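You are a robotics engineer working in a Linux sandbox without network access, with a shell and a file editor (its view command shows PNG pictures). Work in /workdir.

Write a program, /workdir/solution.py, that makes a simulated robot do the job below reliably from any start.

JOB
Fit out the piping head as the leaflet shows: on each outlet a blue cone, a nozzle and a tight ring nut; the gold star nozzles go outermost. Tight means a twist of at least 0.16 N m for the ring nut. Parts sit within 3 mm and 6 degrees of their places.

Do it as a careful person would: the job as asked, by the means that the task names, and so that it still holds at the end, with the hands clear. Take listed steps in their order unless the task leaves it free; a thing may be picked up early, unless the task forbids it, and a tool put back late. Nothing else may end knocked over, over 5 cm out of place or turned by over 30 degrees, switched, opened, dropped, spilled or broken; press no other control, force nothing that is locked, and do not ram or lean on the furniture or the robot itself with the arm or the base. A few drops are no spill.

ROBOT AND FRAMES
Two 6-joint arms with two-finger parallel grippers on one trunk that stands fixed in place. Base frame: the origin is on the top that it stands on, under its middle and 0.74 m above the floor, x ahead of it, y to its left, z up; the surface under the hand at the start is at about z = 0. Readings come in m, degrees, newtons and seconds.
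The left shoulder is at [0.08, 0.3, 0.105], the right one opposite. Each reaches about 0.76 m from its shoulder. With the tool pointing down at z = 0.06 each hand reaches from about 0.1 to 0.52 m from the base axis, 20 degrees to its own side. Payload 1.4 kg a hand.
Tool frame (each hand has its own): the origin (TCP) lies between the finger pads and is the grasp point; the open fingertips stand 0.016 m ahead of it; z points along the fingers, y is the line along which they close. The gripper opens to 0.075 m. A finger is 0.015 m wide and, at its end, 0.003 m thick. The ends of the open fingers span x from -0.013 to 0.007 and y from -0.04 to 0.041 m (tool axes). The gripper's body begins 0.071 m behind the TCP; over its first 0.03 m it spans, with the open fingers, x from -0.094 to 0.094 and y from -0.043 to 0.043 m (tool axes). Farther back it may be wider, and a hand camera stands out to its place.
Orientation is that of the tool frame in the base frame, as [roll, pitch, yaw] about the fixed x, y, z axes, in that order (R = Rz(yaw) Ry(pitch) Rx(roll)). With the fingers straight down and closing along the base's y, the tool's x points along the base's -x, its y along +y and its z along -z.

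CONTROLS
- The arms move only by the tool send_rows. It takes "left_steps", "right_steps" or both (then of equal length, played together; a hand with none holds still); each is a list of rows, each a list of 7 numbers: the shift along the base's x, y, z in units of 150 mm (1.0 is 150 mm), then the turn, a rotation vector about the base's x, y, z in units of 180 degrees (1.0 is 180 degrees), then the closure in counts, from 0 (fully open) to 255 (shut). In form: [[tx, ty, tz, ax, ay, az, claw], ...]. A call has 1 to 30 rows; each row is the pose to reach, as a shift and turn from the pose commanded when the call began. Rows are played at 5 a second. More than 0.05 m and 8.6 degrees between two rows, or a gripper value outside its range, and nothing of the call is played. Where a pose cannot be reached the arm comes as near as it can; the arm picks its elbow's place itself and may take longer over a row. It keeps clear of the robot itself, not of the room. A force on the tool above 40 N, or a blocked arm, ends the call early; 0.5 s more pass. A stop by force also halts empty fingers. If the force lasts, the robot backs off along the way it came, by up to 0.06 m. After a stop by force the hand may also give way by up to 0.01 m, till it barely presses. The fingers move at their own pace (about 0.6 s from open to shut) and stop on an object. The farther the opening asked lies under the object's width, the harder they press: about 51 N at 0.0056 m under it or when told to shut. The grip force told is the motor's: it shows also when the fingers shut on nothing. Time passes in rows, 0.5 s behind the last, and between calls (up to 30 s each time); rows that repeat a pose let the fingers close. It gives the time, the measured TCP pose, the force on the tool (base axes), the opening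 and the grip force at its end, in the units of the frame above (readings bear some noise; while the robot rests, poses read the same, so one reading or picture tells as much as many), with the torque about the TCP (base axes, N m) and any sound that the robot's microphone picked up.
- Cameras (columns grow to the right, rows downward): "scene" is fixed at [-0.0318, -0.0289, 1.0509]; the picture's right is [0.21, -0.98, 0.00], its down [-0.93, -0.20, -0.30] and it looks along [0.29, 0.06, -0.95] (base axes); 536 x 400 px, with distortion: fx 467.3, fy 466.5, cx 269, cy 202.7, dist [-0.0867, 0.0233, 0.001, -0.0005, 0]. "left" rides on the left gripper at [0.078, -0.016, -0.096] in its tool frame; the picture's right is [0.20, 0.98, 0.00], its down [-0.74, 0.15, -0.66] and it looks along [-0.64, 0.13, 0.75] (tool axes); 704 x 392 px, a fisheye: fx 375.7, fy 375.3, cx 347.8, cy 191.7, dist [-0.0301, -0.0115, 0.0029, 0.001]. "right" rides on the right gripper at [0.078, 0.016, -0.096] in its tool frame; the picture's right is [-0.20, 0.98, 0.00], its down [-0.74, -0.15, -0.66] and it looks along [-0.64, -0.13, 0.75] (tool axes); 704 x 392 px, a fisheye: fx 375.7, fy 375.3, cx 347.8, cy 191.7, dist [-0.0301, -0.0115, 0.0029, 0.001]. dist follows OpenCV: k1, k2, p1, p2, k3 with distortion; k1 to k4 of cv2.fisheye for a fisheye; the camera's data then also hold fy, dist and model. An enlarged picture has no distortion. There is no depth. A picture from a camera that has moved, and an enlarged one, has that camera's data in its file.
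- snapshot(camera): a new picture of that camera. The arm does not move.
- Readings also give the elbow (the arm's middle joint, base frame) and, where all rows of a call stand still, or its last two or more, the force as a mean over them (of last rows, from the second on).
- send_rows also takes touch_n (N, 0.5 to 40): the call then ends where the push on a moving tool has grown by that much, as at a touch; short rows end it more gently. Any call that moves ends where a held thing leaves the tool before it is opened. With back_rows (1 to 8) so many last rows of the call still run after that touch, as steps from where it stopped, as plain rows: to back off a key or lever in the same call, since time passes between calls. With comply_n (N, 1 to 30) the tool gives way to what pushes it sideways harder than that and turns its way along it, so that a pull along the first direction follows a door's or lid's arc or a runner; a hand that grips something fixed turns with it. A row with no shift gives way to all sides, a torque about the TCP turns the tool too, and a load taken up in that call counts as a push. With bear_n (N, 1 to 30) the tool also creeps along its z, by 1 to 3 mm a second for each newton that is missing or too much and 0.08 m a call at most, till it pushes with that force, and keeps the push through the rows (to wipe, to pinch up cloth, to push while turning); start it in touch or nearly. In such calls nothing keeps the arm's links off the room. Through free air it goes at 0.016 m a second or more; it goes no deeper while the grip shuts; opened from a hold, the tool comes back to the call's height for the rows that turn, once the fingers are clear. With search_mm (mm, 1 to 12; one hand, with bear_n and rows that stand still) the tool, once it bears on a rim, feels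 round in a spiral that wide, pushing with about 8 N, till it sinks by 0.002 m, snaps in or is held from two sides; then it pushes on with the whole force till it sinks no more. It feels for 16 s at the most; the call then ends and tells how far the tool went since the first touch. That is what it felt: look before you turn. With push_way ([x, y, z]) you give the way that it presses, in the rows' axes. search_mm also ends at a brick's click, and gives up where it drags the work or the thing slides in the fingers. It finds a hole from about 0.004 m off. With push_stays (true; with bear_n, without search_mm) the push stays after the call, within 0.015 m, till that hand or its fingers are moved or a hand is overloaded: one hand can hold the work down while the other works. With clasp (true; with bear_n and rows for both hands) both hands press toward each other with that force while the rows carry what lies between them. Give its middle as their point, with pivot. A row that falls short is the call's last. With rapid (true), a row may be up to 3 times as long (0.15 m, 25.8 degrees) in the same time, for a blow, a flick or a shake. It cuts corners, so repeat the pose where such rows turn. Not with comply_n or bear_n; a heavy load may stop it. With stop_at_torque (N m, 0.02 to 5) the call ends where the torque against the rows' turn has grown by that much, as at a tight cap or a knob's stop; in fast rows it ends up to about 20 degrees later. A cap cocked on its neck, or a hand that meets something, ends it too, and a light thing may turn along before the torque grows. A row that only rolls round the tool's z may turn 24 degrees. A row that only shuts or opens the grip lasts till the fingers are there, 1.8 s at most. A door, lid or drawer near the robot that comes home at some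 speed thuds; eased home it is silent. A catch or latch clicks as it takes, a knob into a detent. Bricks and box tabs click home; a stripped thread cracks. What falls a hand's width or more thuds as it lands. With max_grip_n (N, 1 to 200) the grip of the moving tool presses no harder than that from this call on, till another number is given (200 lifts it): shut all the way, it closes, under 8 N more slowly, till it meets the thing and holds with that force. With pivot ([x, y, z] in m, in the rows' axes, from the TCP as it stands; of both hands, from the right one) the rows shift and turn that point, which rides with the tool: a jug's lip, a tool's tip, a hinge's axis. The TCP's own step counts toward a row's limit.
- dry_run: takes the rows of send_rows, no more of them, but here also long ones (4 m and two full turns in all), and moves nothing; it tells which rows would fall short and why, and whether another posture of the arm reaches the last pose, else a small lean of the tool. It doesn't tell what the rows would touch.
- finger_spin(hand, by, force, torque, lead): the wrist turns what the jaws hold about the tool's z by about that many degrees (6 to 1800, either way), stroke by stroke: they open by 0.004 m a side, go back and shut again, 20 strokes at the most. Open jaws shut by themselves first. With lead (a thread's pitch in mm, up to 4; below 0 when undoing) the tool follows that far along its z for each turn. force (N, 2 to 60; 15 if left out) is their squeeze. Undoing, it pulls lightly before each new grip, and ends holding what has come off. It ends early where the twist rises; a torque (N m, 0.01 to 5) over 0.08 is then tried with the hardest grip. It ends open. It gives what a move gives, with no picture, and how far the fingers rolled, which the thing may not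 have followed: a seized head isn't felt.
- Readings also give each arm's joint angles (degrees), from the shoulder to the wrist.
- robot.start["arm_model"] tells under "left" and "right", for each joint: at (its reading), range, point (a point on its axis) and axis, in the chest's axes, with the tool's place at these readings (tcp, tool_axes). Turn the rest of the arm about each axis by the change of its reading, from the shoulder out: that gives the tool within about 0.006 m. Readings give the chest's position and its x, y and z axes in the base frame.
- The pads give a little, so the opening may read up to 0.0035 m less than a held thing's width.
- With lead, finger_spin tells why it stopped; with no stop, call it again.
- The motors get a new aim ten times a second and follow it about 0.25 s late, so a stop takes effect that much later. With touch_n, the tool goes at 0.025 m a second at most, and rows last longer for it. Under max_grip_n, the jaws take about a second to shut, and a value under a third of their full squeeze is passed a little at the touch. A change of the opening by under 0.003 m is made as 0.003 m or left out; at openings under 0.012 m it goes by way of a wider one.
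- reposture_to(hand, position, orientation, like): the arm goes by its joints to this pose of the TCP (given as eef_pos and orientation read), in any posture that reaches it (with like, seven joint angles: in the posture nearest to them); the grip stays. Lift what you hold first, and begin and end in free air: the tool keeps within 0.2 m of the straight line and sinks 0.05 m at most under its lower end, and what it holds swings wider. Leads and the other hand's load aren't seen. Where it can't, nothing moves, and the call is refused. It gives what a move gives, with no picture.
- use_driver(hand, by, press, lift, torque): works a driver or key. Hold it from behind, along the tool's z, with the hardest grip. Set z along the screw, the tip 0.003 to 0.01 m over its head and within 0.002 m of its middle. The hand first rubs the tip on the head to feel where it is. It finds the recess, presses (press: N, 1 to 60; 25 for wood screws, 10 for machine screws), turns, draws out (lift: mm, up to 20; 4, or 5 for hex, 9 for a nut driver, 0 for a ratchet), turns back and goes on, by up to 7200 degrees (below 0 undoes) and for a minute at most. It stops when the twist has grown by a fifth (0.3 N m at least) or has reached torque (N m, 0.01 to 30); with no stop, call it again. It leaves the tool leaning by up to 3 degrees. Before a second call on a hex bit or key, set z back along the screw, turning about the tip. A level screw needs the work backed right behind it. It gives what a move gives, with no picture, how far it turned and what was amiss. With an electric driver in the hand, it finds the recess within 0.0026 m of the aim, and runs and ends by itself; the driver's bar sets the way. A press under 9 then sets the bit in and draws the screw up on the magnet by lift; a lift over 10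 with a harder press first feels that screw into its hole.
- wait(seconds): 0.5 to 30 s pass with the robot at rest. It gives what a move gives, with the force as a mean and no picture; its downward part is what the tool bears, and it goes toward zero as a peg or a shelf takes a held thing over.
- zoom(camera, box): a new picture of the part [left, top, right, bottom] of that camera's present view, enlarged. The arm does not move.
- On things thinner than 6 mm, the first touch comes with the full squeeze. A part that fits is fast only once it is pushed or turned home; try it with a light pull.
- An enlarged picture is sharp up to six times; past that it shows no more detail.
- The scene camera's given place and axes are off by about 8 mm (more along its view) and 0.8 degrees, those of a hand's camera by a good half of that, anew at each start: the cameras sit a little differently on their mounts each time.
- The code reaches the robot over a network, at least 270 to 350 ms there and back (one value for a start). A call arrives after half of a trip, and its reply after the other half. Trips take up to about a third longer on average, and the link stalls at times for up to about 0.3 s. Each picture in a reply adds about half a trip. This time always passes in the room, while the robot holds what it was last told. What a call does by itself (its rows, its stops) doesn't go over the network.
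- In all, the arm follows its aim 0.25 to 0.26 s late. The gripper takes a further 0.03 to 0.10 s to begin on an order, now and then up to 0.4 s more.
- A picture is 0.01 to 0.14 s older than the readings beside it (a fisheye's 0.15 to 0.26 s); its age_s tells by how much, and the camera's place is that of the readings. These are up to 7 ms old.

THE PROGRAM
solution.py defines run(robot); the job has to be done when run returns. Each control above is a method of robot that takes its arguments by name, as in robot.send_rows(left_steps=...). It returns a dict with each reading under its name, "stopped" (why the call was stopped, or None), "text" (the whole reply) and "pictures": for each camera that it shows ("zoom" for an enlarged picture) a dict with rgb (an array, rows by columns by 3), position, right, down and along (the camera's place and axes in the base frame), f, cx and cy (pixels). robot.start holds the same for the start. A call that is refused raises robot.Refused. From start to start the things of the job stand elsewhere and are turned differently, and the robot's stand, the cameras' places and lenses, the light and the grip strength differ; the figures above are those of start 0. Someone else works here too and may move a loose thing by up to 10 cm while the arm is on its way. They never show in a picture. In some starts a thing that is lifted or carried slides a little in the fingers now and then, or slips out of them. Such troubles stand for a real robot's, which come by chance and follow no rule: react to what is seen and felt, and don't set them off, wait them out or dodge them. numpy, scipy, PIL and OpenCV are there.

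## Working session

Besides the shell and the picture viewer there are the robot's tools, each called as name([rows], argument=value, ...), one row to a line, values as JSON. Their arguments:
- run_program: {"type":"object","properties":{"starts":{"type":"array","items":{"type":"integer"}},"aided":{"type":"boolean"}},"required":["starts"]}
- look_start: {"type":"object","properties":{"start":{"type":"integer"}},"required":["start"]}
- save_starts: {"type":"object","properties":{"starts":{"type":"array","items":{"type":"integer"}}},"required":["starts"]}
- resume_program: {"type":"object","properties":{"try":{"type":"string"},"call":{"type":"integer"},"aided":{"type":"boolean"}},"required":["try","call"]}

Start 0 reads:
time: 0.0
left_eef_pos: [0.3994, 0.2927, 0.1149]
left_orientation: [-178.9, 0.1, -179.7]
left_contact_force: [-0.1, 0.5, -0.6]
left_torque: [-0.01, -0.01, 0.02]
left_grip_width: 0.075
left_grip_force: 0.0
left_joint angles: [0.6, 24.8, 0.0, 76.5, 78.5, 88.9, 0.9]
left_elbow: [0.1909, 0.2991, 0.3449]
right_eef_pos: [0.4009, -0.2937, 0.1224]
right_orientation: [179.1, -0.1, 179.6]
right_contact_force: [-0.5, -0.2, -0.8]
right_torque: [0.0, -0.02, 0.0]
right_grip_width: 0.075
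right_grip_force: 0.1
right_joint angles: [0.5, 25.5, 0.0, 73.9, 80.7, 89.1, 0.9]
right_elbow: [0.1939, -0.299, 0.3431]
chest position: [-0.0002, 0.0, 0.1049]
chest axes: [[1.0, 0.0, 0.0], [0.0, 1.0, 0.0], [0.0, 0.0, 1.0]]
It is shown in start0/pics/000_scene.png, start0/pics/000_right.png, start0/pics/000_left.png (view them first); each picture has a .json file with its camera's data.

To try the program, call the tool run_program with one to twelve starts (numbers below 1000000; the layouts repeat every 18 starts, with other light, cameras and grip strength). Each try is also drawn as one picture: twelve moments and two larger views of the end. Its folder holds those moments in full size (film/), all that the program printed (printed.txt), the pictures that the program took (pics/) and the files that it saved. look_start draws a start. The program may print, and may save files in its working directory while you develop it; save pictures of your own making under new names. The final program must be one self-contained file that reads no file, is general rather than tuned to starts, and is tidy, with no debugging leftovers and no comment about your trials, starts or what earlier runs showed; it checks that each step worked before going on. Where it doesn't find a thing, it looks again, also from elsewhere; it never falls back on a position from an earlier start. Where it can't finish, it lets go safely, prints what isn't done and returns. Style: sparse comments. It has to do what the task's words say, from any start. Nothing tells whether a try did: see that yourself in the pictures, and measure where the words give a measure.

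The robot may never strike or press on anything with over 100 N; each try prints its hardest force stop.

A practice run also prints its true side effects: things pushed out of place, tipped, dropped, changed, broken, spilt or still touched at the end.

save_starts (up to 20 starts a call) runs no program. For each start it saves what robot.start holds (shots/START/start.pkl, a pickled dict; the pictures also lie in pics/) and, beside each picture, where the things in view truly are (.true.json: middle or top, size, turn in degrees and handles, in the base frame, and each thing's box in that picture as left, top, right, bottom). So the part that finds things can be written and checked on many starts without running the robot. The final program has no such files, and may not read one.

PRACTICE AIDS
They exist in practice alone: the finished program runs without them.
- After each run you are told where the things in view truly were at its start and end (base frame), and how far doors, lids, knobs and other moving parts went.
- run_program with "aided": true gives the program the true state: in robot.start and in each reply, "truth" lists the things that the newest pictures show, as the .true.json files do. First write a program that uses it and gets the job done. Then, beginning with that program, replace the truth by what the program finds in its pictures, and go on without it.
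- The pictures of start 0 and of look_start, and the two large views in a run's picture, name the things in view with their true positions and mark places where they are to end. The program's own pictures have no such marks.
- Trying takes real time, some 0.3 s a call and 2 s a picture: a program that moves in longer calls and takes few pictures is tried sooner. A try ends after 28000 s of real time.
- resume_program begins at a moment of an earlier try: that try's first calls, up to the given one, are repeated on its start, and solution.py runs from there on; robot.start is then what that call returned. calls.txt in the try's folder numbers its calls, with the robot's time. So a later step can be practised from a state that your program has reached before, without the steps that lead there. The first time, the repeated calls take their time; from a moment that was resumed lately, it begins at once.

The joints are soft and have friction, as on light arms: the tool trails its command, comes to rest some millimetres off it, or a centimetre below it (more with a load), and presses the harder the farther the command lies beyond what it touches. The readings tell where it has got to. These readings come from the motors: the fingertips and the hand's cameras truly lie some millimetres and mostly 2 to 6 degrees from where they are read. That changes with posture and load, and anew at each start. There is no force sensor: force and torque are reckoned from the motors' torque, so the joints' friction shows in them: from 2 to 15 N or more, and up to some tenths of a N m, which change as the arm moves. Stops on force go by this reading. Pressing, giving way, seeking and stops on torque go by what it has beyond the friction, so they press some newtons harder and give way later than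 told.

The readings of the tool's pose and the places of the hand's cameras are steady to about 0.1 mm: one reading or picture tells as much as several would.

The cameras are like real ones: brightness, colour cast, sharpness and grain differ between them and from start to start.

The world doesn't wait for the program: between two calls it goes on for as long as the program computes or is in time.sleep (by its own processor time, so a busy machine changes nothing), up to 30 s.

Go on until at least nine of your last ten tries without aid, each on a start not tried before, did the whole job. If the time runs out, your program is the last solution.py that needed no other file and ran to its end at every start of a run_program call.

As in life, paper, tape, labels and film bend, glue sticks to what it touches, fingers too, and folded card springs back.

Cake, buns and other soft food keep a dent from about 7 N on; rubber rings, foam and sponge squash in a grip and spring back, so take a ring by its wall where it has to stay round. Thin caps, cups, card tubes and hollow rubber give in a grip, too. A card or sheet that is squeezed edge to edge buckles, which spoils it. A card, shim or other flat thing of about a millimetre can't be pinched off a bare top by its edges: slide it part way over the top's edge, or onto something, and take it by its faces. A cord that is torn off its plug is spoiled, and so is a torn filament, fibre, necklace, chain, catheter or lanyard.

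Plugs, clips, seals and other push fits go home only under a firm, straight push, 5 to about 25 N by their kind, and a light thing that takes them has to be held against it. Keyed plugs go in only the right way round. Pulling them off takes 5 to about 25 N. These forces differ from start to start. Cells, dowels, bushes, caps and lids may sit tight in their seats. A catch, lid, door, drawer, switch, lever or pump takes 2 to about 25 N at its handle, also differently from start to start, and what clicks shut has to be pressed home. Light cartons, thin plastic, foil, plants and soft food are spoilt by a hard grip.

```bash
cd /workdir; ls -laR . | head -60; cat start0/pics/*.json; nproc; python3 -c "import cv2, scipy, numpy; print(cv2.__version__, scipy.__version__, numpy.__version__)"
```

```text
.:
total 16
drwxr-xr-x  4 agent agent 4096 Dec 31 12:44 .
drwxr-xr-x 22 root  root  4096 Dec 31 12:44 ..
drwxr-xr-x  2 agent agent 4096 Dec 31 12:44 pics
drwxr-xr-x  3 agent agent 4096 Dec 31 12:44 start0

./pics:
total 8
drwxr-xr-x 2 agent agent 4096 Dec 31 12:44 .
drwxr-xr-x 4 agent agent 4096 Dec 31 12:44 ..

./start0:
total 12
drwxr-xr-x 3 agent agent 4096 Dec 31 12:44 .
drwxr-xr-x 4 agent agent 4096 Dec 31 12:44 ..
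drwxr-xr-x 2 agent agent 4096 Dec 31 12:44 pics

./start0/pics:
total 1056
drwxr-xr-x 2 agent agent   4096 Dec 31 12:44 .
drwxr-xr-x 3 agent agent   4096 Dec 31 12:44 ..
-rw-r--r-- 1 agent agent    273 Jan  1  1970 000_left.json
-rw-r--r-- 1 agent agent 361858 Jan  1  1970 000_left.png
-rw-r--r-- 1 agent agent    275 Jan  1  1970 000_right.json
-rw-r--r-- 1 agent agent 334930 Jan  1  1970 000_right.png
-rw-r--r-- 1 agent agent    276 Jan  1  1970 000_scene.json
-rw-r--r-- 1 agent agent 356526 Jan  1  1970 000_scene.png
{"position": [0.3202, 0.278, 0.2114], "right": [-0.2067, 0.9782, -0.0192], "down": [0.7373, 0.1687, 0.6542], "along": [0.6431, 0.1211, -0.7561], "f": 375.7, "cx": 347.8, "cy": 191.7, "fy": 375.3, "dist": [-0.0301, -0.0115, 0.0029, 0.001], "model": "fisheye", "age_s": 0.24}{"position": [0.3214, -0.2782, 0.2196], "right": [0.2111, 0.9773, 0.015], "down": [0.7387, -0.1696, 0.6524], "along": [0.6401, -0.1267, -0.7577], "f": 375.7, "cx": 347.8, "cy": 191.7, "fy": 375.3, "dist": [-0.0301, -0.0115, 0.0029, 0.001], "model": "fisheye", "age_s": 0.182}{"position": [-0.0318, -0.0289, 1.0509], "right": [0.2108, -0.9775, 0.0], "down": [-0.9328, -0.2011, -0.299], "along": [0.2923, 0.063, -0.9542], "f": 467.3, "cx": 269.0, "cy": 202.7, "fy": 466.5, "dist": [-0.0867, 0.0233, 0.001, -0.0005, 0], "model": "radial", "age_s": 0.038}2
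4.12.0 1.16.1 2.3.5
```

View /workdir/start0/pics/000_scene.png

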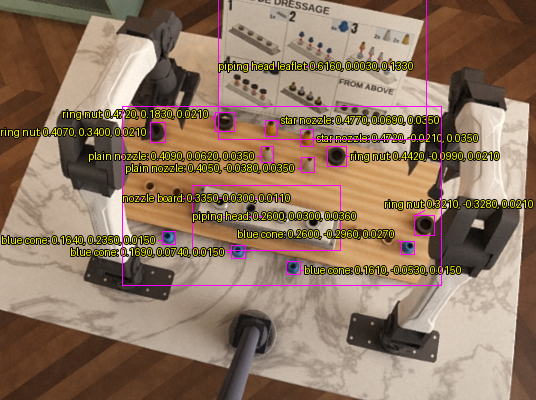

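View /workdir/start0/pics/000_right.png

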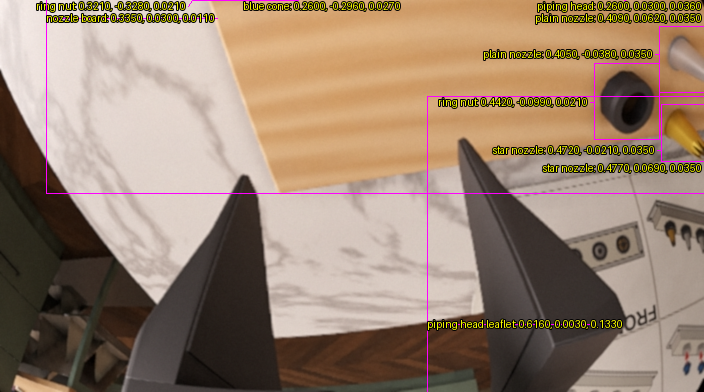

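View /workdir/start0/pics/000_left.png

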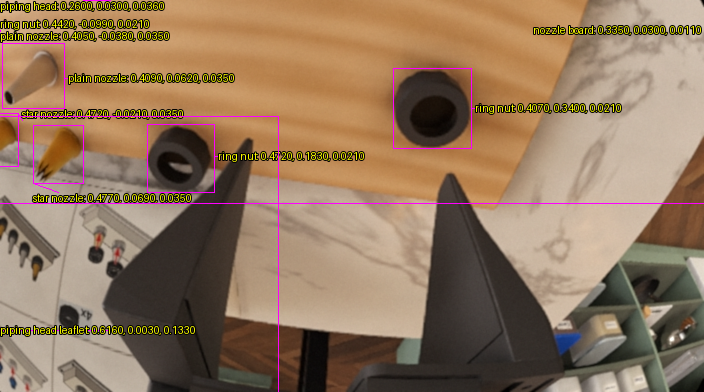

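save_starts(starts=[0,1,2,3,4,5,6,7,8,9,10,11,12,13,14,15,16,17])

```text
shots/0: start.pkl, pics/000_scene.true.json, pics/000_right.true.json, pics/000_left.true.json
shots/1: start.pkl, pics/000_scene.true.json, pics/000_right.true.json, pics/000_left.true.json
shots/2: start.pkl, pics/000_scene.true.json, pics/000_right.true.json, pics/000_left.true.json
shots/3: start.pkl, pics/000_scene.true.json, pics/000_right.true.json, pics/000_left.true.json
shots/4: start.pkl, pics/000_scene.true.json, pics/000_right.true.json, pics/000_left.true.json
shots/5: start.pkl, pics/000_scene.true.json, pics/000_right.true.json, pics/000_left.true.json
shots/6: start.pkl, pics/000_scene.true.json, pics/000_right.true.json, pics/000_left.true.json
shots/7: start.pkl, pics/000_scene.true.json, pics/000_right.true.json, pics/000_left.true.json
shots/8: start.pkl, pics/000_scene.true.json, pics/000_right.true.json, pics/000_left.true.json
shots/9: start.pkl, pics/000_scene.true.json, pics/000_right.true.json, pics/000_left.true.json
shots/10: start.pkl, pics/000_scene.true.json, pics/000_right.true.json, pics/000_left.true.json
shots/11: start.pkl, pics/000_scene.true.json, pics/000_right.true.json, pics/000_left.true.json
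shots/12: start.pkl, pics/000_scene.true.json, pics/000_right.true.json, pics/000_left.true.json
shots/13: start.pkl, pics/000_scene.true.json, pics/000_right.true.json, pics/000_left.true.json
shots/14: start.pkl, pics/000_scene.true.json, pics/000_right.true.json, pics/000_left.true.json
shots/15: start.pkl, pics/000_scene.true.json, pics/000_right.true.json, pics/000_left.true.json
shots/16: start.pkl, pics/000_scene.true.json, pics/000_right.true.json, pics/000_left.true.json
shots/17: start.pkl, pics/000_scene.true.json, pics/000_right.true.json, pics/000_left.true.json
```

look_start(start=1)

```text
time: 0.0
left_eef_pos: [0.3987, 0.292, 0.1158]
left_orientation: [-178.7, 0.1, -179.5]
left_contact_force: [-0.4, 0.1, 0.4]
left_torque: [0.01, 0.02, 0.0]
left_grip_width: 0.075
left_grip_force: 0.1
left_joint angles: [0.6, 24.7, 0.0, 76.5, 78.7, 88.7, 1.1]
left_elbow: [0.19, 0.2991, 0.345]
right_eef_pos: [0.3999, -0.292, 0.1221]
right_orientation: [179.0, -0.3, 179.7]
right_contact_force: [0.0, 0.2, 0.2]
right_torque: [0.04, -0.03, 0.0]
right_grip_width: 0.075
right_grip_force: 0.1
right_joint angles: [0.7, 25.6, 0.0, 73.9, 80.9, 89.0, 1.0]
right_elbow: [0.1939, -0.2981, 0.343]
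chest position: [0.0001, 0.0, 0.1051]
chest axes: [[1.0, 0.0, 0.0], [0.0, 1.0, 0.0], [0.0, 0.0, 1.0]]
pictures: runs/002_start1/pics/000_scene.png, runs/002_start1/pics/000_right.png, runs/002_start1/pics/000_left.png
```

```bash
cd /workdir; ls shots/0 shots/0/pics; cat shots/0/pics/000_scene.true.json; echo; python3 -c "
import pickle
d=pickle.load(open('shots/0/start.pkl','rb'))
for k,v in d.items():
    if k=='pictures':
        for c,p in v.items(): print(c,{a:(b if a!='rgb' else b.shape) for a,b in p.items()})
    else: print(k,':',v)
"
```

```text
shots/0:
pics
start.pkl

shots/0/pics:
000_left.json
000_left.png
000_left.true.json
000_right.json
000_right.png
000_right.true.json
000_scene.json
000_scene.png
000_scene.true.json
{"time_s": 0.0, "things": [{"name": "piping head", "centre": [0.26, 0.03, 0.036], "size": [0.33, 0.084, 0.048], "yaw": -90.0, "tilt": 0, "foot_top_z": [0.012, 0.06], "box": [192, 185, 340, 250]}, {"name": "blue cone", "centre": [0.169, 0.074, 0.015], "size": [0.03, 0.03, 0.029], "yaw": -112.0, "tilt": 0, "foot_top_z": [0.0, 0.029], "box": [231, 245, 245, 258]}, {"name": "star nozzle", "centre": [0.472, -0.021, 0.035], "size": [0.03, 0.03, 0.045], "yaw": 142.0, "tilt": 0, "foot_top_z": [0.012, 0.057], "box": [300, 129, 313, 146]}, {"name": "blue cone", "centre": [0.164, 0.235, 0.015], "size": [0.03, 0.03, 0.029], "yaw": 96.0, "tilt": 0, "foot_top_z": [0.0, 0.029], "box": [162, 231, 175, 244]}, {"name": "plain nozzle", "centre": [0.405, -0.038, 0.035], "size": [0.03, 0.03, 0.045], "yaw": 112.0, "tilt": 0, "foot_top_z": [0.012, 0.057], "box": [301, 157, 314, 172]}, {"name": "blue cone", "centre": [0.161, -0.053, 0.015], "size": [0.03, 0.03, 0.029], "yaw": -108.0, "tilt": 0, "foot_top_z": [0.0, 0.029], "box": [286, 261, 300, 274]}, {"name": "plain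 nozzle", "centre": [0.409, 0.062, 0.035], "size": [0.03, 0.03, 0.045], "yaw": -160.0, "tilt": 0, "foot_top_z": [0.012, 0.057], "box": [261, 146, 273, 162]}, {"name": "blue cone", "centre": [0.26, -0.296, 0.027], "size": [0.03, 0.03, 0.029], "yaw": 7.0, "tilt": 0, "foot_top_z": [0.012, 0.041], "box": [401, 241, 414, 254]}, {"name": "star nozzle", "centre": [0.477, 0.069, 0.035], "size": [0.03, 0.03, 0.045], "yaw": -116.0, "tilt": 0, "foot_top_z": [0.012, 0.057], "box": [265, 120, 277, 136]}, {"name": "ring nut", "centre": [0.407, 0.34, 0.021], "size": [0.044, 0.044, 0.018], "yaw": 89.0, "tilt": 0, "foot_top_z": [0.012, 0.03], "box": [150, 122, 165, 142]}, {"name": "ring nut", "centre": [0.472, 0.183, 0.021], "size": [0.044, 0.044, 0.018], "yaw": -147.0, "tilt": 0, "foot_top_z": [0.012, 0.03], "box": [215, 112, 234, 131]}, {"name": "ring nut", "centre": [0.442, -0.099, 0.021], "size": [0.044, 0.044, 0.018], "yaw": 108.0, "tilt": 0, "foot_top_z": [0.012, 0.03], "box": [327, 146, 346, 166]}, {"name": "ring nut", "centre": [0.321, -0.328, 0.021], "size": [0.044, 0.044, 0.018], "yaw": -169.0, "tilt": 0, "foot_top_z": [0.012, 0.03], "box": [414, 215, 434, 235]}, {"name": "nozzle board", "centre": [0.335, 0.03, 0.011], "size": [0.78, 0.3, 0.022], "yaw": -90.0, "tilt": 0, "foot_top_z": [0.0, 0.023], "box": [122, 106, 441, 285]}, {"name": "piping head leaflet", "centre": [0.616, 0.003, 0.133], "size": [0.42, 0.193, 0.265], "yaw": -90.0, "tilt": 0, "foot_top_z": [0.0, 0.265], "box": [218, -5, 426, 139]}]}
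stopped : None
text : time: 0.0
left_eef_pos: [0.3994, 0.2927, 0.1149]
left_orientation: [-178.9, 0.1, -179.7]
left_contact_force: [-0.1, 0.5, -0.6]
left_torque: [-0.01, -0.01, 0.02]
left_grip_width: 0.075
left_grip_force: 0.0
left_joint angles: [0.6, 24.8, 0.0, 76.5, 78.5, 88.9, 0.9]
left_elbow: [0.1909, 0.2991, 0.3449]
right_eef_pos: [0.4009, -0.2937, 0.1224]
right_orientation: [179.1, -0.1, 179.6]
right_contact_force: [-0.5, -0.2, -0.8]
right_torque: [0.0, -0.02, 0.0]
right_grip_width: 0.075
right_grip_force: 0.1
right_joint angles: [0.5, 25.5, 0.0, 73.9, 80.7, 89.1, 0.9]
right_elbow: [0.1939, -0.299, 0.3431]
chest position: [-0.0002, 0.0, 0.1049]
chest axes: [[1.0, 0.0, 0.0], [0.0, 1.0, 0.0], [0.0, 0.0, 1.0]]
time : 0.0
left_eef_pos : [0.3994, 0.2927, 0.1149]
left_orientation : [-178.9, 0.1, -179.7]
left_contact_force : [-0.1, 0.5, -0.6]
left_torque : [-0.01, -0.01, 0.02]
left_grip_width : 0.075
left_grip_force : 0.0
left_joint angles : [0.6, 24.8, 0.0, 76.5, 78.5, 88.9, 0.9]
left_elbow : [0.1909, 0.2991, 0.3449]
right_eef_pos : [0.4009, -0.2937, 0.1224]
right_orientation : [179.1, -0.1, 179.6]
right_contact_force : [-0.5, -0.2, -0.8]
right_torque : [0.0, -0.02, 0.0]
right_grip_width : 0.075
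right_grip_force : 0.1
right_joint angles : [0.5, 25.5, 0.0, 73.9, 80.7, 89.1, 0.9]
right_elbow : [0.1939, -0.299, 0.3431]
chest position : [-0.0002, 0.0, 0.1049]
chest axes : [[1.0, 0.0, 0.0], [0.0, 1.0, 0.0], [0.0, 0.0, 1.0]]
scene {'position': array([-0.0318, -0.0289,  1.0509]), 'right': array([ 0.2108, -0.9775,  0.    ]), 'down': array([-0.9328, -0.2011, -0.299 ]), 'along': array([ 0.2923,  0.063 , -0.9542]), 'f': 467.3, 'cx': 269.0, 'cy': 202.7, 'fy': 466.5, 'dist': array([-0.0867,  0.0233,  0.001 , -0.0005,  0.    ]), 'model': 'radial', 'age_s': 0.038, 'rgb': (400, 536, 3)}
right {'position': array([ 0.3214, -0.2782,  0.2196]), 'right': array([0.2111, 0.9773, 0.015 ]), 'down': array([ 0.7387, -0.1696,  0.6524]), 'along': array([ 0.6401, -0.1267, -0.7577]), 'f': 375.7, 'cx': 347.8, 'cy': 191.7, 'fy': 375.3, 'dist': array([-0.0301, -0.0115,  0.0029,  0.001 ]), 'model': 'fisheye', 'age_s': 0.182, 'rgb': (392, 704, 3)}
left {'position': array([0.3202, 0.278 , 0.2114]), 'right': array([-0.2067,  0.9782, -0.0192]), 'down': array([0.7373, 0.1687, 0.6542]), 'along': array([ 0.6431,  0.1211, -0.7561]), 'f': 375.7, 'cx': 347.8, 'cy': 191.7, 'fy': 375.3, 'dist': array([-0.0301, -0.0115,  0.0029,  0.001 ]), 'model': 'fisheye', 'age_s': 0.24, 'rgb': (392, 704, 3)}
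arm_model : {'left': {'at': [0.61, 24.82, 0.0, 76.52, 78.54, 88.93, 0.9], 'range': [[-148.0, 173.0], [-88.0, 118.0], [0.0, 0.0], [2.0, 175.0], [-88.0, 88.0], [2.0, 178.0], [-118.0, 118.0]], 'point': [[0.06, 0.3, -0.0409], [0.08, 0.2998, 0.0], [0.08, 0.2998, 0.0], [0.1908, 0.2986, 0.2397], [0.4428, 0.2959, 0.2503], [0.4825, 0.2955, 0.1764], [0.443, 0.2953, 0.141]], 'axis': [[0.0, 0.0, -1.0], [0.0106, 0.9999, 0.0], [0.0, 0.0, 0.0], [0.0106, 0.9999, 0.0], [0.0106, 0.9999, 0.0], [0.9999, -0.0106, 0.0021], [-0.0019, 0.0187, 0.9998]], 'slides': [False, False, False, False, False, False, False], 'tcp': [0.3993, 0.2926, 0.01], 'tool_axes': [[-1.0, -0.0052, -0.0018], [-0.0051, 0.9998, -0.0188], [0.0019, -0.0187, -0.9998]]}, 'right': {'at': [0.47, 25.47, 0.0, 73.92, 80.67, 89.07, 0.88], 'range': [[-148.0, 173.0], [-88.0, 118.0], [0.0, 0.0], [2.0, 175.0], [-88.0, 88.0], [2.0, 178.0], [-118.0, 118.0]], 'point': [[0.06, -0.3, -0.0409], [0.08, -0.2998, 0.0], [0.08, -0.2998, 0.0], [0.1935, -0.2989, 0.2384], [0.445, -0.2968, 0.2576], [0.4844, -0.2965, 0.1835], [0.4449, -0.2962, 0.1483]], 'axis': [[0.0, 0.0, 1.0], [-0.0083, 1.0, 0.0], [0.0, 0.0, 0.0], [-0.0083, 1.0, 0.0], [-0.0083, 1.0, 0.0], [-1.0, -0.0083, 0.0012], [-0.0013, 0.0163, -0.9999]], 'slides': [False, False, False, False, False, False, False], 'tcp': [0.4007, -0.2938, 0.0174], 'tool_axes': [[-1.0, 0.0071, 0.0014], [0.0071, 0.9998, 0.0163], [-0.0013, 0.0163, -0.9999]]}}
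```

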